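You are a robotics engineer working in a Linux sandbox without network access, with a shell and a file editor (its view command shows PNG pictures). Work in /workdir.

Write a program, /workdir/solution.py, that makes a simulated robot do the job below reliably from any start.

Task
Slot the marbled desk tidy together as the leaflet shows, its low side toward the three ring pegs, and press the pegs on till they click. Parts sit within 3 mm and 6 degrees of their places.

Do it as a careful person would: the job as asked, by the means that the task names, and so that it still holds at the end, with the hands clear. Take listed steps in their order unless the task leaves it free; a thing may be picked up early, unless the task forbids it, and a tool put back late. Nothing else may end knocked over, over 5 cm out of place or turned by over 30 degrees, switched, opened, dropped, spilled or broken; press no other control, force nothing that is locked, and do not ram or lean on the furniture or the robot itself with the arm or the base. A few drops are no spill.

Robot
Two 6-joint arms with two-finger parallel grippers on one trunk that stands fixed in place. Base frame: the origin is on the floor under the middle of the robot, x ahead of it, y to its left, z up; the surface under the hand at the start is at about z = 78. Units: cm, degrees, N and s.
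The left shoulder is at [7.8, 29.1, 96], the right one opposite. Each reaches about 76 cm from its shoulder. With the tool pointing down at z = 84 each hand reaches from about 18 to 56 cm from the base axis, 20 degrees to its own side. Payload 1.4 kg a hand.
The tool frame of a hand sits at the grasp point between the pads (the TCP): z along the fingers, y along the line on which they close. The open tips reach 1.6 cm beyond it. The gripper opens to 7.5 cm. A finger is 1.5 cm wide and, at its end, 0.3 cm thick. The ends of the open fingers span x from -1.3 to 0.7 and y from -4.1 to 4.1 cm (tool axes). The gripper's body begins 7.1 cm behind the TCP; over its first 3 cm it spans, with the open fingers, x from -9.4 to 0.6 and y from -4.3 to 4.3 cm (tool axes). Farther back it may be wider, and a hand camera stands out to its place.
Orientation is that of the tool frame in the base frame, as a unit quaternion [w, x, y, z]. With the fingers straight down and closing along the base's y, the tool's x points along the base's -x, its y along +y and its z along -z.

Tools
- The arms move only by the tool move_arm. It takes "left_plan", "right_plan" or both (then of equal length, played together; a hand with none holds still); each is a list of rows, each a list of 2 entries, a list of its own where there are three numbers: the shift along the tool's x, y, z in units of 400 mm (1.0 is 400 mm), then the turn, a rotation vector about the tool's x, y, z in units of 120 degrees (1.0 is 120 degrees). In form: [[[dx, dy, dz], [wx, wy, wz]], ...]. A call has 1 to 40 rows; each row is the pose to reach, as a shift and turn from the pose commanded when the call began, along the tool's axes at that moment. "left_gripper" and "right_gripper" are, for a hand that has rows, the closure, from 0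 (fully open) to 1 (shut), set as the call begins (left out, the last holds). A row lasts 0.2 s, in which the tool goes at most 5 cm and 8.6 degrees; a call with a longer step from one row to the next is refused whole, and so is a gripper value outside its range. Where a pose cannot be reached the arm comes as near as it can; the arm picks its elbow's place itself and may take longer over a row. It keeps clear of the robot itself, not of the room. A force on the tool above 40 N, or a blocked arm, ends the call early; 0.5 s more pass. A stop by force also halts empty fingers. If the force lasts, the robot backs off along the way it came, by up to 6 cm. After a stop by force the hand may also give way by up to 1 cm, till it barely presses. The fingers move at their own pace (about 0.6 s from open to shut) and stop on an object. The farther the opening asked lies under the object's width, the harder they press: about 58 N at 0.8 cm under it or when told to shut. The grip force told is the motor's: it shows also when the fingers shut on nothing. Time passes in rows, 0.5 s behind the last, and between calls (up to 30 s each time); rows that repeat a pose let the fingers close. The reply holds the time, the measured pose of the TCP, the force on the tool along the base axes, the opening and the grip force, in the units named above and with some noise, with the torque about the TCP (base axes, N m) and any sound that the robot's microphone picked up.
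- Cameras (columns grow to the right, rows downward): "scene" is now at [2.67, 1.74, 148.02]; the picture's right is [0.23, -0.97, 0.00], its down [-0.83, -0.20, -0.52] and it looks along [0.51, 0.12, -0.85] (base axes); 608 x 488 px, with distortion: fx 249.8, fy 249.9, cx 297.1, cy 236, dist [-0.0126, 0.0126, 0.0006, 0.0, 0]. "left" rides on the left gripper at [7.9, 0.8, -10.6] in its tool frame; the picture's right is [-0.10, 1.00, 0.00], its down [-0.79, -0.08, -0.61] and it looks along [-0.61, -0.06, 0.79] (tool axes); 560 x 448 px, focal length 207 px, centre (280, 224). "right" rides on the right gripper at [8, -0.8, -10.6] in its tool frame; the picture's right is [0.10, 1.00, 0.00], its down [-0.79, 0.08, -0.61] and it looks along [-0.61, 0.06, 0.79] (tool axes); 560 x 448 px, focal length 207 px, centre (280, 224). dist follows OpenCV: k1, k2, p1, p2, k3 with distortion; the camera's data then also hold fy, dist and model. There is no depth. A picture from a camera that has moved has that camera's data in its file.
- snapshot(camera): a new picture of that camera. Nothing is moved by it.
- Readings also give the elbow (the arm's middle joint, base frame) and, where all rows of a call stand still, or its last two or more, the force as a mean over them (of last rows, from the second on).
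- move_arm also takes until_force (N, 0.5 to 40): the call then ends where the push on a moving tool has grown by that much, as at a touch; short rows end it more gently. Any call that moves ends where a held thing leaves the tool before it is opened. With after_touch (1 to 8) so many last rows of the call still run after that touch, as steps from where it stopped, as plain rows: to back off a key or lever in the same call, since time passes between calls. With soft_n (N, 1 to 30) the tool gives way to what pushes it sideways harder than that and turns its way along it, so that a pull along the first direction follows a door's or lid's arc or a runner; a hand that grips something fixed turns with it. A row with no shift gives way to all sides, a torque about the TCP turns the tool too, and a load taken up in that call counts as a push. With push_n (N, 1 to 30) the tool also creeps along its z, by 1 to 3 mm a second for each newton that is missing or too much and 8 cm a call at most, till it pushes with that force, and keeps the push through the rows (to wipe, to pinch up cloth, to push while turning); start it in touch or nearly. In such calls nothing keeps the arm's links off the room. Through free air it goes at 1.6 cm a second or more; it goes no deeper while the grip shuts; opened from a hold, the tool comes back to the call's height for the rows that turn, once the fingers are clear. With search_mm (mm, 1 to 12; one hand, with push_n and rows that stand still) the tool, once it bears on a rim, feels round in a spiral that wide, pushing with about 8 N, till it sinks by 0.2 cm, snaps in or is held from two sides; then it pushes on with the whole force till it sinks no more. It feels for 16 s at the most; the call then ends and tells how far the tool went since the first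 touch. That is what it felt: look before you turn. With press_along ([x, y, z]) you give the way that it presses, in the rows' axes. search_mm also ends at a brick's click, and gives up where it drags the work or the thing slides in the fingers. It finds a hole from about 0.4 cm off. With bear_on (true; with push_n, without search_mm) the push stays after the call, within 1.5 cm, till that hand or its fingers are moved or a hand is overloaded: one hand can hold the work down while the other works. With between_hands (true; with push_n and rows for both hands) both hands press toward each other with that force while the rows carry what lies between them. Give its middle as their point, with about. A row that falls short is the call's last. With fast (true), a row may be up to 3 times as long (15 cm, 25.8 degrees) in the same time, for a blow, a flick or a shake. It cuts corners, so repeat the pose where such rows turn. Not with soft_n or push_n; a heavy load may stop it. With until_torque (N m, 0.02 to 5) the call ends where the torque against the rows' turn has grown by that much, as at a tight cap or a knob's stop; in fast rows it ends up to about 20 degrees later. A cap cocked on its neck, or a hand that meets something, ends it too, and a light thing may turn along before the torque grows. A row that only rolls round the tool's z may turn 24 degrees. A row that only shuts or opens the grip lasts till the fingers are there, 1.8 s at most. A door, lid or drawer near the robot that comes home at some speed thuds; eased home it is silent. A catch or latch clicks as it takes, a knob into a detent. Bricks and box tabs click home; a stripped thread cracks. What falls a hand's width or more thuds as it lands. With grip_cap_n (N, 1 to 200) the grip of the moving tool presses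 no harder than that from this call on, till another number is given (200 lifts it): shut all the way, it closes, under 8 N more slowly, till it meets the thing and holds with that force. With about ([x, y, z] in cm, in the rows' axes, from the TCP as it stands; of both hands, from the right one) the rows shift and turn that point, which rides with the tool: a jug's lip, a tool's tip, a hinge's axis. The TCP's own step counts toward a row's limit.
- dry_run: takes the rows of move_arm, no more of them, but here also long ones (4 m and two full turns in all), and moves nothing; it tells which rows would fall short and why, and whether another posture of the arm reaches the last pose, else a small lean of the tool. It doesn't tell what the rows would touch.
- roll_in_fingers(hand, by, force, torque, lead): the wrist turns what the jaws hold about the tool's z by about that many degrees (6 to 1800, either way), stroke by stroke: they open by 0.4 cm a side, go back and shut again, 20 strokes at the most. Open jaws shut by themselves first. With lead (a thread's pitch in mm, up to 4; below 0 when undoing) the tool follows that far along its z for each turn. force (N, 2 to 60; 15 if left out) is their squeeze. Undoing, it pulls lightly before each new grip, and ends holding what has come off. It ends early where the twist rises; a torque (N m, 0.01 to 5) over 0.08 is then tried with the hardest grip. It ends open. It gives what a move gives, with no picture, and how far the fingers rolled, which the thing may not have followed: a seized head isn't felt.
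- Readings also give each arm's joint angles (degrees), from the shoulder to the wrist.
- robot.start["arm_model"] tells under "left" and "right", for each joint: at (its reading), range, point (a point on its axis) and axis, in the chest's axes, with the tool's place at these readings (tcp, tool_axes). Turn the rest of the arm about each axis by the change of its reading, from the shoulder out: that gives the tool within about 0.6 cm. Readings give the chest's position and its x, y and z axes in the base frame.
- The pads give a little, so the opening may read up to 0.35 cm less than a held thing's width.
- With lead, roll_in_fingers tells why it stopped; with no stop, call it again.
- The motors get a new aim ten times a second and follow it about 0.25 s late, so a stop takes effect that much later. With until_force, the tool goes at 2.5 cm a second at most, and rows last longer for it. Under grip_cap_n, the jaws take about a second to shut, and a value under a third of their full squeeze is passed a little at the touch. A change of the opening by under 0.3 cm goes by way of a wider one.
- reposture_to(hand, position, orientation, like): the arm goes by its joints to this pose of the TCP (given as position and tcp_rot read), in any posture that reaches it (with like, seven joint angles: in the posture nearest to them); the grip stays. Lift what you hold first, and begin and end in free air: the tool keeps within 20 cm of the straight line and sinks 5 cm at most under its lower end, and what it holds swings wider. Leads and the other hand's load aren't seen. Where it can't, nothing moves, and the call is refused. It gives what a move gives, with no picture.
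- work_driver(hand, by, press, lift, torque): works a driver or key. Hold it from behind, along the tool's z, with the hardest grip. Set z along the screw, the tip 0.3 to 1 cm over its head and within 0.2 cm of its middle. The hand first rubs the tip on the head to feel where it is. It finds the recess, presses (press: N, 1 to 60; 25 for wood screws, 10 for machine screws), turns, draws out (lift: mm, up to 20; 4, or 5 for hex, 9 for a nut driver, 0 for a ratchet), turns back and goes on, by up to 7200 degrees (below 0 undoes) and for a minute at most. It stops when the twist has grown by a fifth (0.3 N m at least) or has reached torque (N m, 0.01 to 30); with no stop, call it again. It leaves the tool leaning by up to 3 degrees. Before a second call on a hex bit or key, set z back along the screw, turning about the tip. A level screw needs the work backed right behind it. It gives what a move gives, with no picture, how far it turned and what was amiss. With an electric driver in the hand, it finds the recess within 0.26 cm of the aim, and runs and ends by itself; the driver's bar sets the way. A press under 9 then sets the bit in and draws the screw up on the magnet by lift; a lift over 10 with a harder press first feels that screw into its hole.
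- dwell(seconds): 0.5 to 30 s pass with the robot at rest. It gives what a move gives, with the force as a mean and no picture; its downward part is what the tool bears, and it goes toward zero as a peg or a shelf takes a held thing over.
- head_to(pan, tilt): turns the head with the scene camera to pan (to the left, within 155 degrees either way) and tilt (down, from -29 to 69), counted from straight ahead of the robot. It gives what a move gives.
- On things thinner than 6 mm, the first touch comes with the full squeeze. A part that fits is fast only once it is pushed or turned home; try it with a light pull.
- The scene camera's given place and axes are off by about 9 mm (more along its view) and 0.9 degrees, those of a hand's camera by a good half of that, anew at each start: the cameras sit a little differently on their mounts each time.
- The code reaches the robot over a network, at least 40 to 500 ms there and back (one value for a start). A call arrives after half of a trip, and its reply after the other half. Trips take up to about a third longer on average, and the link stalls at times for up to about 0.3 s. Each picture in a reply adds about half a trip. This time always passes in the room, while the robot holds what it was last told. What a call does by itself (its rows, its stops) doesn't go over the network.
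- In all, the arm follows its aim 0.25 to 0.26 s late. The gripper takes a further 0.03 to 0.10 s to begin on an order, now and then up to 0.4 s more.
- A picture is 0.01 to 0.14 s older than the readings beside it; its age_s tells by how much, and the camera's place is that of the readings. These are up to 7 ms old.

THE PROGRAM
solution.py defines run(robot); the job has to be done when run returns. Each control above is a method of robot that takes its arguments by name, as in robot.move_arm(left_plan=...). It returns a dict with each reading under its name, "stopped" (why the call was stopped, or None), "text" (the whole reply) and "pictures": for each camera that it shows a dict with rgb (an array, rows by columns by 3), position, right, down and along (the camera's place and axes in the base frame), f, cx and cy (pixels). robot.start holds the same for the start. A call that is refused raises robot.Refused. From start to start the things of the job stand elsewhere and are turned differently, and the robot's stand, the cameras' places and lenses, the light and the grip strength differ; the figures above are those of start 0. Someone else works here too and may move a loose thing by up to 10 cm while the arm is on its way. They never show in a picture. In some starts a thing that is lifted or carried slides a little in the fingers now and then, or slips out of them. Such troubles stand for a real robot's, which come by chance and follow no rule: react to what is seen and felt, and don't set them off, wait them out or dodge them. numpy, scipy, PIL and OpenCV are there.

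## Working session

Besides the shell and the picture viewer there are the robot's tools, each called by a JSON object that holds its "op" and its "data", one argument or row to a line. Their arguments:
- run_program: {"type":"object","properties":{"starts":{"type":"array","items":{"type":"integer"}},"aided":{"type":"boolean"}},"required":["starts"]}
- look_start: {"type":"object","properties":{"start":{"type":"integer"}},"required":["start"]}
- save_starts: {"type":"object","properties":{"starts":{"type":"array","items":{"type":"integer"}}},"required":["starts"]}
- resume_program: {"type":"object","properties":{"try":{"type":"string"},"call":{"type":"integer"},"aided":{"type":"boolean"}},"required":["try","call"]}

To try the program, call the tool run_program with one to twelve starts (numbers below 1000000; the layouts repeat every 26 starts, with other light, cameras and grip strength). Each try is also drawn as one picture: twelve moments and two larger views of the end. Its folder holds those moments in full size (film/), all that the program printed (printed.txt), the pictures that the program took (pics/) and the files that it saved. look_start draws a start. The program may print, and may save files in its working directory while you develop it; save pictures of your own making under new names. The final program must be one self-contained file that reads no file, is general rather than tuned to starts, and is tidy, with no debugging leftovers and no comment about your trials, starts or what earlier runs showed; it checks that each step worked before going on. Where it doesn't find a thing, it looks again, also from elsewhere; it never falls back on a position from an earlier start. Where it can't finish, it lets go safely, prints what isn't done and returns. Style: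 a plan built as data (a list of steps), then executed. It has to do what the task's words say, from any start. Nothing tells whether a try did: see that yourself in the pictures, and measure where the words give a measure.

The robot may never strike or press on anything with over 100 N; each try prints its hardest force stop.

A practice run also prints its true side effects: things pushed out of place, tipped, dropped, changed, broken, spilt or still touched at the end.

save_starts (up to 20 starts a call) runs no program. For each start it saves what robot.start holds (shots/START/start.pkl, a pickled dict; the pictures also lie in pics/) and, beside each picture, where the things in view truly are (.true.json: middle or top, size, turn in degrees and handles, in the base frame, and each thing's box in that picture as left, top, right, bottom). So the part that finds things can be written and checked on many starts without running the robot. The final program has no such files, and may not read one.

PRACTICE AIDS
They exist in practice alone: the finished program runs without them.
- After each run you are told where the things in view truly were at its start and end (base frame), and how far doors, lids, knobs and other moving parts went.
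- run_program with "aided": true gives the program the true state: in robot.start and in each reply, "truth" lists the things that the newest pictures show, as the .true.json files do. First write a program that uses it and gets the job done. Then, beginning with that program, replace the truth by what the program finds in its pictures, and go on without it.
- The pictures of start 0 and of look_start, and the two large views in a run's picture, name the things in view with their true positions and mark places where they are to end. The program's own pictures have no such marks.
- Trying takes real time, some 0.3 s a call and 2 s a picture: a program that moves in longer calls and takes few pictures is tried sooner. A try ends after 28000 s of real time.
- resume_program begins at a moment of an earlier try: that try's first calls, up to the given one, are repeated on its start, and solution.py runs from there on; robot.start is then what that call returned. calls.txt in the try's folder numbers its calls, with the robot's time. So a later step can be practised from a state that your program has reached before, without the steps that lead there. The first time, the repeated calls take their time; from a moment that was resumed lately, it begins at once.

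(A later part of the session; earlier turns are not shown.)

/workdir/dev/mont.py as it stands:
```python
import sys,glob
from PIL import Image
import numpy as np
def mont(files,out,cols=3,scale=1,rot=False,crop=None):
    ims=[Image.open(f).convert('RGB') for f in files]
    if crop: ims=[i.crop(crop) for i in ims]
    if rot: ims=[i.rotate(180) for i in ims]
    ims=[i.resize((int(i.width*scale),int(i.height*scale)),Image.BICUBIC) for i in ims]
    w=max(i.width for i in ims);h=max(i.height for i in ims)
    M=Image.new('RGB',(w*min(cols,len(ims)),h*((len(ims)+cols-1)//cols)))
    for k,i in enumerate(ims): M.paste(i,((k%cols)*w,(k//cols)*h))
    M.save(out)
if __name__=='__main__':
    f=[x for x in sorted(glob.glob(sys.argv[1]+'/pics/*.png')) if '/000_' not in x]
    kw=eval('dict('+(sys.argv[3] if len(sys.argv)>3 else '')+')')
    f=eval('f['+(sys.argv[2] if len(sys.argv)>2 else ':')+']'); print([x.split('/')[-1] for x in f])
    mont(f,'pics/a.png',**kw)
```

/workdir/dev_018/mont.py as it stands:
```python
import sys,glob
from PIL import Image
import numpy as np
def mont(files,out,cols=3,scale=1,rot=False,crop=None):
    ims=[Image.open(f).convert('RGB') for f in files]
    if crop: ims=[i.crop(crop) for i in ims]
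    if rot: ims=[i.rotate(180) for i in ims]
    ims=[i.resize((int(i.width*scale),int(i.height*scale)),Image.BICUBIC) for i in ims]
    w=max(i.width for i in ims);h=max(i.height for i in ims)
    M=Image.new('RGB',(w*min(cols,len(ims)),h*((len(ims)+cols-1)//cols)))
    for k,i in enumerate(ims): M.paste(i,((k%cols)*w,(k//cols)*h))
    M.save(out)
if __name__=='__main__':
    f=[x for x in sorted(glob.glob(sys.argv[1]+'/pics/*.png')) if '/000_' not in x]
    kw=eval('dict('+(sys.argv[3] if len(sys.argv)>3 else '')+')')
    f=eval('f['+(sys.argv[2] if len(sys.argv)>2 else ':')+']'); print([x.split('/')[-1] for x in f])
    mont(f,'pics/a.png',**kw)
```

{"op": "run_program", "data": {
  "starts": [40,45,32,50,29,31,33,34,36,37]
}}

```text
start 40: the program ran to its end; ended at 719 s after 495 calls; force stops 0; side effects: none; picture: runs/024_start40/film.png
truly, at the start (base frame, cm): tidy base middle [42.4, 21.8, 79.1], turned 167.0 degrees; long panel middle [44.3, -9.1, 81.7], turned 2.0 degrees; long panel middle [44.6, -17.8, 82.5], turned 2.0 degrees; long panel middle [44.0, -0.3, 83.2], turned 2.0 degrees; cross panel middle [43.8, 4.1, 83.1], turned 2.0 degrees; cross panel middle [44.1, -4.7, 83.1], turned 2.0 degrees; cross panel middle [44.4, -13.4, 83.1], turned -178.0 degrees; cross panel middle [44.7, -22.2, 83.1], turned 2.0 degrees; ring peg middle [31.7, -7.0, 79.1], turned 50.0 degrees; ring peg middle [55.4, -13.7, 78.9], turned -84.0 degrees; ring peg middle [30.5, -20.0, 79.1], turned -75.0 degrees; panel board middle [44.3, -11.6, 79.4], turned -88.0 degrees; heart charm middle [65.1, 1.1, 78.5], turned -90.0 degrees; rose charm middle [66.5, 6.5, 78.5], turned -90.0 degrees; bottle top middle [60.2, 34.9, 79.1], turned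 -67.0 degrees; bottle top middle [60.2, 38.7, 79.1], turned -90.0 degrees
truly, at the end (base frame, cm): tidy base middle [42.4, 21.3, 79.1], turned -132.0 degrees; long panel middle [40.2, 23.3, 81.7], turned 48.0 degrees; long panel middle [43.3, 20.5, 82.5], turned 48.0 degrees; long panel middle [46.4, 17.7, 83.2], turned 48.0 degrees; cross panel middle [44.8, 22.1, 83.8], turned -42.0 degrees; cross panel middle [38.9, 15.6, 83.8], turned -42.0 degrees; cross panel middle [41.9, 18.9, 83.8], turned -42.0 degrees; cross panel middle [47.7, 25.4, 83.8], turned -42.0 degrees; ring peg middle [31.7, -7.0, 79.1], turned 50.0 degrees; ring peg middle [55.4, -13.7, 78.9], turned -84.0 degrees; ring peg middle [40.8, 28.7, 80.7], turned -55.0 degrees; panel board middle [44.3, -11.6, 79.4], turned -88.0 degrees; baking paper middle [68.0, -24.1, 78.2], its own corners [[55.7, -7.6, 78.4], [55.7, -40.6, 78.0], [80.2, -40.7, 78.2], [80.2, -7.7, 78.6]], 100% lying open; heart charm middle [65.1, 1.1, 78.5], turned -90.0 degrees; baking paper middle [70.9, -24.3, 78.2], its own corners [[56.6, -9.6, 78.2], [60.9, -42.3, 78.1], [85.2, -39.1, 78.2], [80.9, -6.4, 78.6]], 100% lying open; marbled plastic slab middle [73.3, -21.0, 78.3], turned -90.0 degrees
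truly, parts that move: dial turns from 0 (shut) to 355 (open) degrees: 0 at the start, 0 to 0 on the way, 0 at the end
  the teal panel cannot be lifted clear
  the purple peg is not where it was
  the purple peg is not where it was
  the purple peg is not where it was
  the purple peg is not where it was
NOT DONE press on the purple peg

start 45: the program ran to its end; ended at 712 s after 445 calls; force stops 0; side effects: none; picture: runs/024_start45/film.png
truly, at the start (base frame, cm): tidy base middle [41.1, 39.8, 79.1], turned 57.0 degrees; long panel middle [42.7, 4.0, 81.7], turned -3.0 degrees; long panel middle [42.3, -4.8, 82.5], turned -3.0 degrees; long panel middle [43.2, 12.8, 83.2], turned -3.0 degrees; cross panel middle [43.4, 17.2, 83.1], turned -3.0 degrees; cross panel middle [43.0, 8.4, 83.1], turned -3.0 degrees; cross panel middle [42.5, -0.4, 83.1], turned 177.0 degrees; cross panel middle [42.1, -9.2, 83.1], turned -3.0 degrees; ring peg middle [31.1, 2.3, 78.8], turned 89.0 degrees; ring peg middle [54.1, 4.2, 79.1], turned -83.0 degrees; ring peg middle [38.5, -15.2, 80.0], turned 13.0 degrees; panel board middle [42.6, 1.4, 79.4], turned -93.0 degrees; dial middle [57.5, -51.0, 82.8], turned to 0.0 degrees (shut 0.0, open 355.0); kitchen timer middle [57.5, -51.0, 79.7], turned -90.0 degrees; kitchen scale tare button middle [63.9, -52.0, 79.9], slid to -0.0 (shut 0.0, open 0.2); heart charm middle [65.1, 16.1, 78.5], turned -90.0 degrees
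truly, at the end (base frame, cm): tidy base middle [43.4, 34.8, 79.1], turned -112.0 degrees; long panel middle [40.7, 35.9, 81.7], turned 68.0 degrees; long panel middle [44.6, 34.3, 82.5], turned 68.0 degrees; long panel middle [48.4, 32.7, 83.2], turned 68.0 degrees; cross panel middle [45.4, 36.4, 83.8], turned -23.0 degrees; cross panel middle [42.1, 28.2, 83.8], turned -23.0 degrees; cross panel middle [43.8, 32.3, 83.8], turned -23.0 degrees; cross panel middle [47.1, 40.4, 83.8], turned -22.0 degrees; ring peg middle [31.1, 2.3, 78.8], turned 89.0 degrees; ring peg middle [37.8, 37.1, 80.8], turned -78.0 degrees; ring peg middle [39.4, 41.2, 80.8], turned 44.0 degrees; panel board middle [42.6, 1.4, 79.4], turned -93.0 degrees; dial middle [57.5, -51.0, 82.8], turned to 0.0 degrees (shut 0.0, open 355.0); kitchen timer middle [57.5, -51.0, 79.7], turned -90.0 degrees; kitchen scale tare button middle [63.9, -52.0, 79.9], slid to -0.0 (shut 0.0, open 0.2); steel beaker middle [69.5, -33.2, 81.5], turned -90.0 degrees
truly, parts that move: dial turns from 0 (shut) to 355 (open) degrees: 0 at the start, 0 to 0 on the way, 0 at the end; kitchen scale tare button slides from 0 (shut) to 2 (open) mm: -0 at the start, -0 to -0 on the way, -0 at the end
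  the left arm fell short
  the left arm fell short
  the left arm fell short
  the left arm fell short
NOT DONE press on the second orange peg

start 32: the program ran to its end; ended at 271 s after 162 calls; force stops 0; side effects: dt front is still touched; picture: runs/024_start32/film.png
truly, at the start (base frame, cm): tidy base middle [49.6, 13.5, 79.1], turned -26.0 degrees; long panel middle [47.3, -18.5, 81.7], turned -3.0 degrees; long panel middle [46.9, -27.2, 82.5], turned -3.0 degrees; long panel middle [47.7, -9.7, 83.2], turned -3.0 degrees; cross panel middle [47.9, -5.3, 83.1], turned -3.0 degrees; cross panel middle [47.5, -14.1, 83.1], turned -3.0 degrees; cross panel middle [47.1, -22.9, 83.1], turned 177.0 degrees; cross panel middle [46.7, -31.6, 83.1], turned -3.0 degrees; ring peg middle [43.6, -35.3, 80.0], turned -8.0 degrees; ring peg middle [59.6, -22.9, 79.1], turned 110.0 degrees; ring peg middle [37.7, -32.3, 80.0], turned 175.0 degrees; panel board middle [47.2, -21.1, 79.4], turned -93.0 degrees
truly, at the end (base frame, cm): tidy base middle [48.4, 11.9, 79.1], turned 111.0 degrees; long panel middle [47.7, -9.7, 92.1], turned -3.0 degrees; long panel middle [47.3, 11.5, 82.5], turned -69.0 degrees; long panel middle [43.4, 10.0, 83.2], turned -69.0 degrees; cross panel middle [47.9, -5.3, 83.1], turned -3.0 degrees; cross panel middle [47.5, -14.1, 83.1], turned -3.0 degrees; cross panel middle [47.1, -22.8, 83.1], turned 177.0 degrees; cross panel middle [46.7, -31.6, 83.1], turned -3.0 degrees; ring peg middle [43.6, -35.3, 80.0], turned -8.0 degrees; ring peg middle [59.6, -22.9, 79.1], turned 110.0 degrees; ring peg middle [37.7, -32.3, 80.0], turned 175.0 degrees; panel board middle [47.2, -21.0, 79.4], turned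 -93.0 degrees; heart charm middle [70.1, -3.9, 78.5], turned -90.0 degrees; rose charm middle [71.5, 1.5, 78.5], turned -90.0 degrees; star charm middle [75.1, -2.9, 78.4], turned -90.0 degrees; flower charm middle [78.8, -3.0, 78.3], turned -90.0 degrees
  the pink panel is not seen between the fingers
  the pink panel is not seen between the fingers
  the pink panel is not seen between the fingers
  the pink panel is not seen between the fingers
NOT DONE stand the pink panel in the front groove

start 50: the program ran to its end; ended at 705 s after 467 calls; force stops 0; side effects: none; picture: runs/024_start50/film.png
truly, at the start (base frame, cm): tidy base middle [46.9, 29.0, 79.1], turned 151.0 degrees; long panel middle [47.8, -6.5, 81.7], turned 0.0 degrees; long panel middle [47.7, -15.3, 82.5], turned 0.0 degrees; long panel middle [47.9, 2.3, 83.2], turned 0.0 degrees; cross panel middle [47.9, 6.7, 83.1], turned 0.0 degrees; cross panel middle [47.8, -2.1, 83.1], turned 0.0 degrees; cross panel middle [47.8, -10.9, 83.1], turned 180.0 degrees; cross panel middle [47.7, -19.7, 83.1], turned 0.0 degrees; ring peg middle [59.0, -23.0, 78.8], turned -95.0 degrees; ring peg middle [59.2, -5.3, 79.1], turned -149.0 degrees; ring peg middle [35.1, -12.5, 79.1], turned 129.0 degrees; panel board middle [47.8, -9.1, 79.4], turned -90.0 degrees; dial middle [62.5, -61.0, 82.8], turned to 0.0 degrees (shut 0.0, open 355.0); kitchen timer middle [62.5, -61.0, 79.7], turned -90.0 degrees
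truly, at the end (base frame, cm): tidy base middle [47.1, 23.9, 79.1], turned -126.0 degrees; long panel middle [44.7, 25.7, 81.7], turned 54.0 degrees; long panel middle [48.1, 23.2, 82.5], turned 54.0 degrees; long panel middle [51.5, 20.7, 83.2], turned 54.0 degrees; cross panel middle [49.4, 25.0, 83.8], turned -36.0 degrees; cross panel middle [44.2, 17.8, 83.8], turned -36.0 degrees; cross panel middle [46.8, 21.4, 83.8], turned -36.0 degrees; cross panel middle [52.0, 28.5, 83.8], turned -36.0 degrees; ring peg middle [59.0, -23.0, 78.8], turned -95.0 degrees; ring peg middle [59.2, -5.3, 79.1], turned -149.0 degrees; panel board middle [47.8, -9.1, 79.4], turned -91.0 degrees; heart charm middle [70.1, 6.1, 78.5], turned -90.0 degrees; baking paper middle [73.0, -19.1, 78.2], its own corners [[60.7, -2.6, 78.5], [60.7, -35.6, 78.0], [85.2, -35.7, 78.2], [85.2, -2.7, 78.6]], 100% lying open; baking paper middle [75.9, -19.3, 78.2], its own corners [[61.6, -4.6, 78.3], [65.9, -37.3, 78.1], [90.2, -34.1, 78.2], [85.9, -1.4, 78.6]], 100% lying open; marbled plastic slab middle [78.3, -16.0, 78.3], turned -90.0 degrees; baking paper middle [75.8, -21.2, 78.1], its own corners [[64.2, -4.3, 78.1], [62.9, -37.2, 78.0], [87.4, -38.2, 78.1], [88.7, -5.2, 78.1]], 100% lying open
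truly, parts that move: dial turns from 0 (shut) to 355 (open) degrees: 0 at the start, 0 to 0 on the way, 0 at the end
  the purple peg is not where it was
  the purple peg is not where it was
  the purple peg is not where it was
  the purple peg is not where it was
NOT DONE press on the purple peg

start 29: the program ran to its end; ended at 290 s after 142 calls; force stops 0; side effects: dt front is still touched; picture: runs/024_start29/film.png
truly, at the start (base frame, cm): tidy base middle [47.0, 23.4, 79.2], turned -107.0 degrees; long panel middle [38.5, -5.9, 81.7], turned 0.0 degrees; long panel middle [38.5, -14.7, 82.5], turned 0.0 degrees; long panel middle [38.5, 2.9, 83.2], turned 0.0 degrees; cross panel middle [38.5, 7.3, 83.1], turned 0.0 degrees; cross panel middle [38.5, -1.5, 83.1], turned 0.0 degrees; cross panel middle [38.5, -10.3, 83.1], turned 180.0 degrees; cross panel middle [38.5, -19.1, 83.1], turned 0.0 degrees; ring peg middle [27.2, -18.5, 79.1], turned -140.0 degrees; ring peg middle [49.8, -18.9, 79.1], turned -49.0 degrees; ring peg middle [26.9, -25.1, 79.1], turned 147.0 degrees; panel board middle [38.5, -8.5, 79.4], turned -90.0 degrees; baking paper middle [63.0, -19.1, 78.2], its own corners [[50.7, -2.6, 78.5], [50.7, -35.6, 78.0], [75.2, -35.7, 78.2], [75.2, -2.7, 78.6]], 100% lying open; heart charm middle [60.1, 6.1, 78.5], turned -90.0 degrees; rose charm middle [61.5, 11.5, 78.5], turned -90.0 degrees; baking paper middle [65.9, -19.3, 78.2], its own corners [[51.6, -4.6, 78.3], [55.9, -37.3, 78.1], [80.2, -34.1, 78.2], [75.9, -1.4, 78.6]], 100% lying open
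truly, at the end (base frame, cm): tidy base middle [40.0, 24.9, 79.1], turned 130.0 degrees; long panel middle [42.1, 26.9, 91.8], turned -50.0 degrees; long panel middle [39.2, 24.1, 82.5], turned -49.0 degrees; long panel middle [35.5, 20.9, 83.2], turned -50.0 degrees; cross panel middle [38.5, 7.3, 83.1], turned 0.0 degrees; cross panel middle [38.5, -1.5, 83.1], turned 0.0 degrees; cross panel middle [38.5, -10.3, 83.1], turned 180.0 degrees; cross panel middle [38.5, -19.1, 83.1], turned 0.0 degrees; ring peg middle [27.2, -18.5, 79.1], turned -140.0 degrees; ring peg middle [26.9, -25.1, 79.1], turned 147.0 degrees; bottle top middle [55.2, 39.9, 79.1], turned -67.0 degrees; bottle top middle [58.8, 39.9, 79.1], turned -21.0 degrees; bottle top middle [55.2, 43.7, 79.1], turned -90.0 degrees; steel cap dish middle [58.8, 41.8, 78.9], turned -90.0 degrees; bottle top middle [58.8, 43.7, 79.1], turned -44.0 degrees; bottle top middle [62.4, 39.9, 79.1], turned 25.0 degrees
truly, parts that move: dial turns from 0 (shut) to 355 (open) degrees: 0 at the start, 0 to 0 on the way, 0 at the end
  the base is not where it was
  the base is not where it was
  the base is not where it was
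  the base is not where it was
NOT DONE stand the pink panel in the front groove

start 31: the program ran to its end; ended at 859 s after 574 calls; force stops 0; side effects: none; picture: runs/024_start31/film.png
truly, at the start (base frame, cm): tidy base middle [46.4, 24.6, 79.1], turned 101.0 degrees; long panel middle [48.5, -10.9, 81.7], turned 0.0 degrees; long panel middle [48.5, -19.7, 82.5], turned 0.0 degrees; long panel middle [48.5, -2.1, 83.2], turned 0.0 degrees; cross panel middle [48.5, 2.3, 83.1], turned 0.0 degrees; cross panel middle [48.5, -6.5, 83.1], turned 0.0 degrees; cross panel middle [48.5, -15.3, 83.1], turned 180.0 degrees; cross panel middle [48.5, -24.1, 83.1], turned 0.0 degrees; ring peg middle [59.7, -18.8, 79.1], turned 34.0 degrees; ring peg middle [37.0, -18.8, 79.1], turned 142.0 degrees; ring peg middle [51.4, -27.4, 80.0], turned -76.0 degrees; panel board middle [48.5, -13.5, 79.4], turned -90.0 degrees
truly, at the end (base frame, cm): tidy base middle [47.6, 19.3, 79.1], turned -133.0 degrees; long panel middle [45.4, 21.3, 81.7], turned 47.0 degrees; long panel middle [48.5, 18.4, 82.5], turned 47.0 degrees; long panel middle [51.5, 15.6, 83.2], turned 47.0 degrees; cross panel middle [50.0, 20.1, 83.8], turned -43.0 degrees; cross panel middle [44.0, 13.6, 83.8], turned -43.0 degrees; cross panel middle [47.0, 16.9, 83.8], turned -43.0 degrees; cross panel middle [53.0, 23.2, 83.8], turned -43.0 degrees; ring peg middle [40.1, 20.3, 80.8], turned 60.0 degrees; ring peg middle [43.2, 23.5, 80.7], turned 158.0 degrees; ring peg middle [46.2, 26.8, 80.8], turned -36.0 degrees; panel board middle [48.6, -13.6, 79.4], turned -90.0 degrees; bottle top middle [65.2, 34.9, 79.1], turned -67.0 degrees; dial middle [62.5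, -66.0, 82.8], turned to 0.0 degrees (shut 0.0, open 355.0)
truly, parts that move: dial turns from 0 (shut) to 355 (open) degrees: 0 at the start, 0 to 0 on the way, 0 at the end
  the base is not where it was
done 574

start 33: the program ran to its end; ended at 802 s after 456 calls; force stops 0; side effects: none; picture: runs/024_start33/film.png
truly, at the start (base frame, cm): tidy base middle [47.2, 21.4, 79.1], turned 153.0 degrees; long panel middle [48.5, -10.9, 81.7], turned 0.0 degrees; long panel middle [48.5, -19.7, 82.5], turned 0.0 degrees; long panel middle [48.5, -2.1, 83.2], turned 0.0 degrees; cross panel middle [48.5, 2.3, 83.1], turned 0.0 degrees; cross panel middle [48.5, -6.5, 83.1], turned 0.0 degrees; cross panel middle [48.5, -15.3, 83.1], turned 180.0 degrees; cross panel middle [48.5, -24.1, 83.1], turned 0.0 degrees; ring peg middle [35.8, -12.0, 79.1], turned 9.0 degrees; ring peg middle [37.5, -21.4, 79.1], turned -164.0 degrees; ring peg middle [37.4, -28.7, 79.1], turned 104.0 degrees; panel board middle [48.5, -13.5, 79.4], turned -90.0 degrees
truly, at the end (base frame, cm): tidy base middle [47.7, 19.7, 79.1], turned -131.0 degrees; long panel middle [45.4, 21.7, 81.7], turned 49.0 degrees; long panel middle [48.6, 18.9, 82.5], turned 49.0 degrees; long panel middle [51.8, 16.2, 83.2], turned 49.0 degrees; cross panel middle [50.1, 20.5, 83.8], turned -41.0 degrees; cross panel middle [44.3, 13.9, 83.8], turned -41.0 degrees; cross panel middle [47.1, 17.2, 83.8], turned -41.0 degrees; cross panel middle [53.0, 23.9, 83.8], turned -41.0 degrees; ring peg middle [35.8, -12.0, 79.1], turned 9.0 degrees; ring peg middle [37.5, -21.4, 79.1], turned -164.0 degrees; ring peg middle [45.9, 27.1, 80.8], turned 146.0 degrees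; panel board middle [48.7, -13.7, 79.4], turned -90.0 degrees
  the left arm cannot reach far enough
  the left arm cannot reach far enough
  the left arm cannot reach far enough
  the left arm cannot reach far enough
NOT DONE press on the purple peg

start 34: the program ran to its end; ended at 373 s after 212 calls; force stops 0; side effects: dt front is still touched; picture: runs/024_start34/film.png
truly, at the start (base frame, cm): tidy base middle [45.3, 12.4, 79.1], turned 113.0 degrees; long panel middle [42.4, -19.1, 81.7], turned 2.0 degrees; long panel middle [42.7, -27.9, 82.5], turned 2.0 degrees; long panel middle [42.0, -10.3, 83.2], turned 2.0 degrees; cross panel middle [41.9, -5.9, 83.1], turned 2.0 degrees; cross panel middle [42.2, -14.7, 83.1], turned 2.0 degrees; cross panel middle [42.5, -23.5, 83.1], turned -178.0 degrees; cross panel middle [42.8, -32.3, 83.1], turned 2.0 degrees; ring peg middle [54.1, -13.2, 79.1], turned 105.0 degrees; ring peg middle [34.4, -24.4, 80.0], turned 125.0 degrees; ring peg middle [50.9, -21.9, 80.0], turned -45.0 degrees; panel board middle [42.5, -21.7, 79.4], turned -88.0 degrees; baking paper middle [68.0, -29.1, 78.2], its own corners [[55.7, -12.6, 78.5], [55.7, -45.6, 78.0], [80.2, -45.7, 78.2], [80.2, -12.7, 78.6]], 100% lying open
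truly, at the end (base frame, cm): tidy base middle [41.7, 11.4, 79.1], turned 108.0 degrees; long panel middle [44.4, 12.5, 91.7], turned -71.0 degrees; long panel middle [40.6, 11.0, 82.5], turned -71.0 degrees; long panel middle [36.0, 9.4, 83.2], turned -72.0 degrees; cross panel middle [41.9, -5.9, 83.1], turned 2.0 degrees; cross panel middle [42.2, -14.7, 83.1], turned 2.0 degrees; cross panel middle [42.5, -23.5, 83.1], turned -178.0 degrees; cross panel middle [42.8, -32.3, 83.1], turned 2.0 degrees; ring peg middle [34.4, -24.4, 80.0], turned 124.0 degrees; bottle top middle [60.2, 29.9, 79.1], turned -67.0 degrees; rose charm middle [66.5, 1.5, 78.5], turned -90.0 degrees; bottle top middle [63.8, 29.9, 79.1], turned -21.0 degrees; heart charm middle [65.1, -3.9, 78.5], turned -90.0 degrees; bottle top middle [60.2, 33.7, 79.1], turned -90.0 degrees; flower charm middle [73.4, 12.0, 81.7], turned -92.0 degrees; panel board middle [42.5, -21.7, 79.4], turned -88.0 degrees
  the base is not where it was
  the base is not where it was
  the base is not where it was
  the base is not where it was
NOT DONE stand the pink panel in the front groove

start 36: the program ran to its end; ended at 663 s after 473 calls; force stops 0; side effects: none; picture: runs/024_start36/film.png
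truly, at the start (base frame, cm): tidy base middle [43.1, 32.4, 79.1], turned 5.0 degrees; long panel middle [43.5, 4.1, 81.7], turned 0.0 degrees; long panel middle [43.5, -4.7, 82.5], turned 0.0 degrees; long panel middle [43.5, 12.9, 83.2], turned 0.0 degrees; cross panel middle [43.5, 17.3, 83.1], turned 0.0 degrees; cross panel middle [43.5, 8.5, 83.1], turned 0.0 degrees; cross panel middle [43.5, -0.3, 83.1], turned 180.0 degrees; cross panel middle [43.5, -9.1, 83.1], turned 0.0 degrees; ring peg middle [31.7, -4.5, 79.1], turned 110.0 degrees; ring peg middle [54.4, -13.8, 79.1], turned -168.0 degrees; ring peg middle [32.2, 10.3, 79.1], turned -97.0 degrees; dial middle [57.5, -51.0, 82.8], turned to 0.0 degrees (shut 0.0, open 355.0); kitchen timer middle [57.5, -51.0, 79.7], turned -90.0 degrees; panel board middle [43.5, 1.5, 79.4], turned -90.0 degrees; kitchen scale tare button middle [63.9, -52.0, 79.9], slid to -0.0 (shut 0.0, open 0.2); steel beaker middle [69.5, -33.2, 81.5], turned -90.0 degrees
truly, at the end (base frame, cm): tidy base middle [42.5, 34.4, 79.1], turned -111.0 degrees; long panel middle [39.7, 35.5, 81.7], turned 69.0 degrees; long panel middle [43.7, 34.0, 82.5], turned 69.0 degrees; long panel middle [47.6, 32.5, 83.2], turned 69.0 degrees; cross panel middle [44.5, 36.0, 83.8], turned -21.0 degrees; cross panel middle [41.4, 27.8, 83.8], turned -21.0 degrees; cross panel middle [42.9, 31.9, 83.8], turned -21.0 degrees; cross panel middle [46.0, 40.2, 83.8], turned -21.0 degrees; ring peg middle [35.2, 32.4, 80.7], turned 141.0 degrees; ring peg middle [36.8, 36.5, 80.7], turned -126.0 degrees; ring peg middle [38.3, 40.6, 80.7], turned -83.0 degrees; dial middle [57.5, -51.0, 82.8], turned to 0.0 degrees (shut 0.0, open 355.0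); kitchen timer middle [57.5, -51.0, 79.7], turned -90.0 degrees; panel board middle [43.5, 1.5, 79.4], turned -90.0 degrees; bottle top middle [60.2, 49.9, 79.1], turned -67.0 degrees; kitchen scale tare button middle [63.9, -52.0, 79.9], slid to -0.0 (shut 0.0, open 0.2)
truly, parts that move: dial turns from 0 (shut) to 355 (open) degrees: 0 at the start, 0 to 0 on the way, 0 at the end; kitchen scale tare button slides from 0 (shut) to 2 (open) mm: -0 at the start, -0 to -0 on the way, -0 at the end
  the teal panel sticks on its way down
done 473

start 37: the program ran to its end; ended at 738 s after 398 calls; force stops 0; side effects: none; picture: runs/024_start37/film.png
truly, at the start (base frame, cm): tidy base middle [39.4, 38.4, 79.1], turned 98.0 degrees; long panel middle [44.7, 5.2, 81.7], turned 1.0 degrees; long panel middle [44.9, -3.6, 82.5], turned 1.0 degrees; long panel middle [44.4, 14.0, 83.2], turned 1.0 degrees; cross panel middle [44.3, 18.4, 83.1], turned 1.0 degrees; cross panel middle [44.6, 9.6, 83.1], turned 1.0 degrees; cross panel middle [44.8, 0.8, 83.1], turned -179.0 degrees; cross panel middle [45.0, -8.0, 83.1], turned 1.0 degrees; ring peg middle [37.4, -14.6, 80.0], turned 2.0 degrees; ring peg middle [32.6, 16.3, 79.1], turned 90.0 degrees; ring peg middle [50.8, -13.4, 80.0], turned 19.0 degrees; panel board middle [44.7, 2.6, 79.4], turned -89.0 degrees; dial middle [57.5, -51.0, 82.8], turned to 0.0 degrees (shut 0.0, open 355.0); kitchen timer middle [57.5, -51.0, 79.7], turned -90.0 degrees; kitchen scale tare button middle [63.9, -52.0, 79.9], slid to -0.0 (shut 0.0, open 0.2); heart charm middle [65.1, 16.1, 78.5], turned -90.0 degrees
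truly, at the end (base frame, cm): tidy base middle [43.3, 35.6, 79.1], turned -110.0 degrees; long panel middle [40.5, 36.7, 81.7], turned 70.0 degrees; long panel middle [44.4, 35.2, 82.5], turned 70.0 degrees; long panel middle [48.3, 33.8, 83.2], turned 70.0 degrees; cross panel middle [45.2, 37.3, 83.8], turned -20.0 degrees; cross panel middle [42.1, 29.0, 83.8], turned -20.0 degrees; cross panel middle [43.6, 33.2, 83.8], turned -20.0 degrees; cross panel middle [46.7, 41.4, 83.8], turned -20.0 degrees; ring peg middle [39.1, 41.8, 80.8], turned 37.0 degrees; ring peg middle [37.5, 37.7, 80.7], turned 96.0 degrees; ring peg middle [36.0, 33.6, 80.8], turned 43.0 degrees; dial middle [57.5, -51.0, 82.8], turned to 0.0 degrees (shut 0.0, open 355.0); kitchen timer middle [57.5, -51.0, 79.7], turned -90.0 degrees; panel board middle [44.7, 2.6, 79.4], turned -89.0 degrees; kitchen scale tare button middle [63.9, -52.0, 79.9], slid to -0.0 (shut 0.0, open 0.2); bottle top middle [60.2, 49.9, 79.1], turned -67.0 degrees
truly, parts that move: dial turns from 0 (shut) to 355 (open) degrees: 0 at the start, 0 to 0 on the way, 0 at the end; kitchen scale tare button slides from 0 (shut) to 2 (open) mm: -0 at the start, -0 to -0 on the way, -0 at the end
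done 398
```

```bash
cd /workdir; for s in 29 34 32; do echo == $s; grep -n -B7 -m1 TROUBLE runs/024_start$s/log.txt | cut -c1-200; grep -A14 -m1 TROUBLE runs/024_start$s/log.txt | cut -c1-200; done
```

```text
== 29
68- 89  144 see left rack 0.62 290 [ 0.02 -0.01 -0.   -0.07  0.04  0.06]
69- 94  158 see left base 0.53 185 [-0.01  0.03 -0.05  0.11  0.08  0.12]
70- 95  158 see right base 0.50 151 [ 0.01  0.93  0.51  0.09 -0.04  0.24]
71- 95  158 see right pink panel 0.72 63 [ 0.34  0.07 -0.22 -0.03 -2.55 -0.07]
72- 95  158 see left pink panel 0.78 75 [-0.06 -0.01 -0.06 -0.11 -0.19  0.23]
73- 97  161 see left base 0.35 167 [-0.02 -0.   -0.   -0.1  -0.06 -0.05]
74- 97  161 see left base 0.35 172 [ 0.23 -0.02  0.1   0.68 -0.34 -0.15]
75: 97  161 TROUBLE the base is not where it was
 97  161 TROUBLE the base is not where it was
100  167 see left rack 0.66 154 [-0.03 -0.12 -0.13  0.04 -0.15 -0.2 ]
100  167 choose left base [('0.56', 190), ('0.46', 146), ('0.42', 108), ('0.28', 94), ('0.16', 62), ('0.22', 51)] [41.   25.01 79.5 ] 130.0
103  181 see left rack 0.76 225 [-0.04 -0.08 -0.17  0.01  0.14 -0.22]
103  181 choose left base [('0.62', 100), ('0.23', 33), ('0.33', 41), ('0.33', 61), ('0.23', 28), ('0.23', 34)] [41.   25.01 79.5 ] 130.0
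105  186 see left rack 0.81 175 [ 0.01  0.01 -0.06  0.07  0.08 -0.07]
105  186 choose left base [('0.67', 159), ('0.48', 82), ('0.26', 73), ('0.37', 44), ('0.40', 102), ('0.28', 81)] [41.   25.02 79.5 ] 130.0
108  199 see left base 0.54 183 [-0.17  0.   -0.07  0.18  0.12 -0.09]
109  199 see right base 0.47 143 [-0.2   0.73  0.55 -0.04  0.11  0.08]
109  199 see right pink panel 0.77 67 [ 0.02  0.2  -0.05 -0.06  0.3  -0.02]
109  199 see left pink panel 0.79 76 [-0.05 -0.01 -0.04 -0.05 -0.25  0.02]
111  202 see left base 0.37 173 [-0.06 -0.02 -0.02 -0.02 -0.03 -0.04]
111  202 see left base 0.29 139 [ 0.15 -0.08  0.12  0.14 -0.5  -0.77]
111  202 TROUBLE the base is not where it was
114  208 see left rack 0.66 152 [-0.05 -0.07 -0.06  0.04 -0.07 -0.07]
== 34
113-157  233 see left rack 0.59 244 [-0.02 -0.01  0.13 -0.06 -0.05  0.12]
114-162  245 see left base 0.51 180 [-0.04  0.06 -0.06  0.06  0.03  0.04]
115-163  245 see right base 0.48 139 [ 0.03  0.06  0.17 -0.03 -0.2  -0.05]
116-163  245 see right pink panel 0.80 70 [ 0.09  0.08 -0.35 -0.08 -1.82 -0.11]
117-163  245 see left pink panel 0.35 38 [ 0.05  0.01  0.1   0.02  0.3  -0.3 ]
118-165  249 see left base 0.37 175 [-0.05  0.11 -0.03 -0.    0.01 -0.  ]
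119-165  249 see left base 0.30 142 [ 0.09  0.1   0.06  0.73 -0.26 -0.18]
120:165  249 TROUBLE the base is not where it was
165  249 TROUBLE the base is not where it was
168  255 see left rack 0.54 62 [-0.09 -0.21 -0.25  0.23 -0.1  -0.07]
168  255 choose left base [('0.46', 160), ('0.45', 145), ('0.53', 186), ('0.35', 124), ('0.19', 27), ('0.10', 16)] [41.75 10.32 79.5 ] 109.99999999999999
171  268 see left rack 0.76 224 [-0.16 -0.2  -0.16 -0.05  0.18 -0.29]
171  268 choose left base [('0.63', 109), ('0.38', 71), ('0.43', 83), ('0.28', 74), ('0.23', 61), ('0.64', 111)] [41.75  8.05 79.5 ] 105.0
173  274 see left rack 0.83 170 [ 0.23 -0.16 -0.01 -0.14 -0.01  0.06]
173  274 choose left base [('0.66', 122), ('0.60', 78), ('0.50', 45), ('0.41', 96), ('0.66', 123), ('0.38', 82)] [42.5   8.05 79.5 ] 109.99999999999999
176  285 see left base 0.53 183 [-0.03  0.02 -0.05  0.03  0.01  0.06]
177  285 see right base 0.51 148 [ 0.02  0.14  0.14 -0.04 -0.14  0.08]
177  285 see right pink panel 0.76 68 [ 0.01 -0.08 -0.05 -0.03 -0.23  0.03]
177  285 see left pink panel 0.34 36 [ 0.05  0.    0.12  0.07  0.43 -0.04]
179  288 see left base 0.40 203 [-0.07  0.09 -0.02 -0.05  0.03 -0.04]
179  288 see left base 0.35 185 [ 0.04  0.08  0.15  1.33 -0.09 -0.07]
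179  288 TROUBLE the base is not where it was
182  294 see left rack 0.55 64 [-0.05 -0.15 -0.15  0.13 -0.08 -0.05]
== 32
95-130  212 see right rack 0.59 298 [ 0.05 -0.05  0.02  0.03 -0.16 -0.02]
96-131  214 gripped 0.42 50.0 [-0.3 -0.1  1.1]
97-132  214 see right rack 0.58 279 [-0.07  0.03 -0.    0.   -0.   -0.25]
98-137  224 see right rack 0.75 276 [ 0.03 -0.02  0.02 -0.09  0.14  0.06]
99-138  224 see left rack 0.70 152 [ 0.23 -0.13 -0.11  0.07 -0.02  0.22]
100-138  224 see left pink panel 0.49 39 [ 0.07 -0.07 -0.04 -0.02 -0.43 -0.03]
101-138  224 see right pink panel 0.61 66 [ 0.03  0.03  0.02  0.36  0.25 -0.24]
102:138  224 TROUBLE the pink panel is not seen between the fingers
138  224 TROUBLE the pink panel is not seen between the fingers
144  239 see right rack 0.74 279 [ 0.03  0.09  0.07  0.01 -0.03  0.14]
145  239 see left rack 0.72 149 [ 0.1  -0.3  -0.2   0.    0.04  0.03]
145  239 see left pink panel 0.23 19 [-0.03 -0.07 -0.09 -0.   -0.14 -0.  ]
145  239 see right pink panel 0.67 73 [ 0.    0.    0.01  0.05  0.03 -0.04]
145  239 TROUBLE the pink panel is not seen between the fingers
151  253 see right rack 0.74 268 [-0.04  0.01  0.01 -0.    0.03  0.03]
152  253 see left rack 0.64 138 [-0.03 -0.22 -0.12  0.04  0.06 -0.02]
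152  253 see left pink panel 0.35 29 [ 0.04 -0.05 -0.11 -0.01 -0.76 -0.01]
152  253 see right pink panel 0.65 71 [ 0.    0.    0.    0.05  0.   -0.03]
152  253 TROUBLE the pink panel is not seen between the fingers
158  267 see right rack 0.74 270 [-0.01  0.07 -0.01  0.    0.    0.07]
159  267 see left rack 0.66 140 [ 0.08 -0.08 -0.06  0.03 -0.03  0.08]
159  267 see left pink panel 0.35 30 [ 0.07 -0.02 -0.11 -0.01 -0.93 -0.  ]
159  267 see right pink panel 0.61 66 [-0.    0.    0.    0.04  0.   -0.03]
```

```bash
cd /workdir; python3 - <<'E'
import sys; sys.path.insert(0,'dev')
from mont import mont
mont(['runs/024_start29/ov096.jpg','runs/024_start34/ov164.jpg','runs/024_start32/ov138.jpg','runs/024_start32/ov137.jpg'],'pics/a.png',cols=2,scale=0.85)
E
```

```text
Traceback (most recent call last):
  File "<stdin>", line 3, in <module>
  File "/workdir/dev/mont.py", line 5, in mont
    ims=[Image.open(f).convert('RGB') for f in files]
         ~~~~~~~~~~^^^
FileNotFoundError: [Errno 2] No such file or directory: 'runs/024_start29/ov096.jpg'
```

View /workdir/pics/a.png

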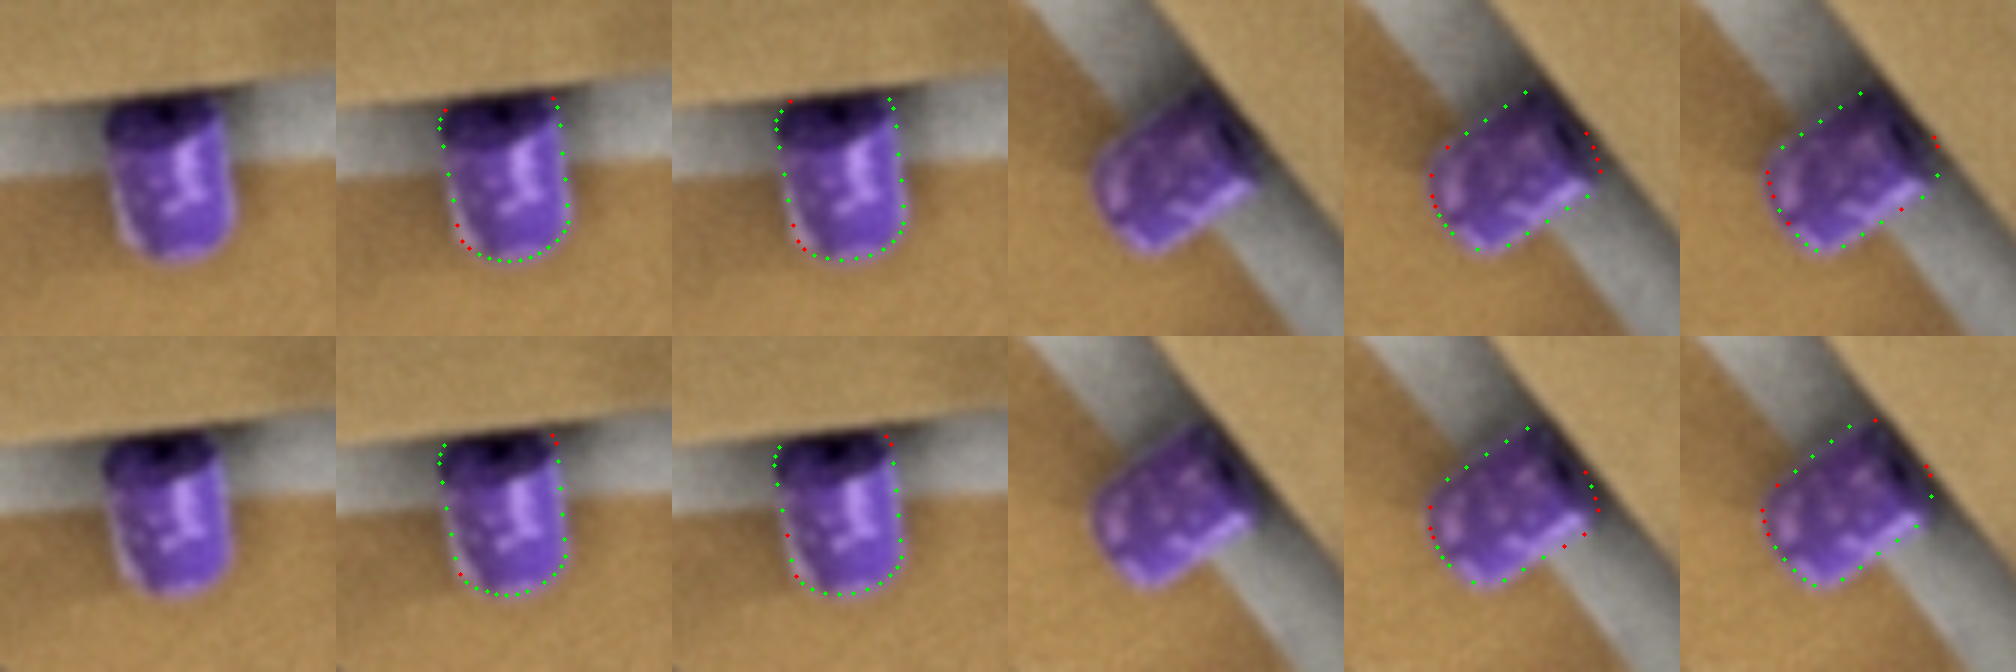

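```bash
cd /workdir; python3 - <<'E'
import sys; sys.path.insert(0,'dev')
from mont import mont
mont(['runs/024_start29/ov097.jpg','runs/024_start34/ov165.jpg','runs/024_start32/ov138.jpg','runs/024_start29/ov095.jpg'],'pics/a.png',cols=2,scale=0.85)
E
```

```text
(no output)
```

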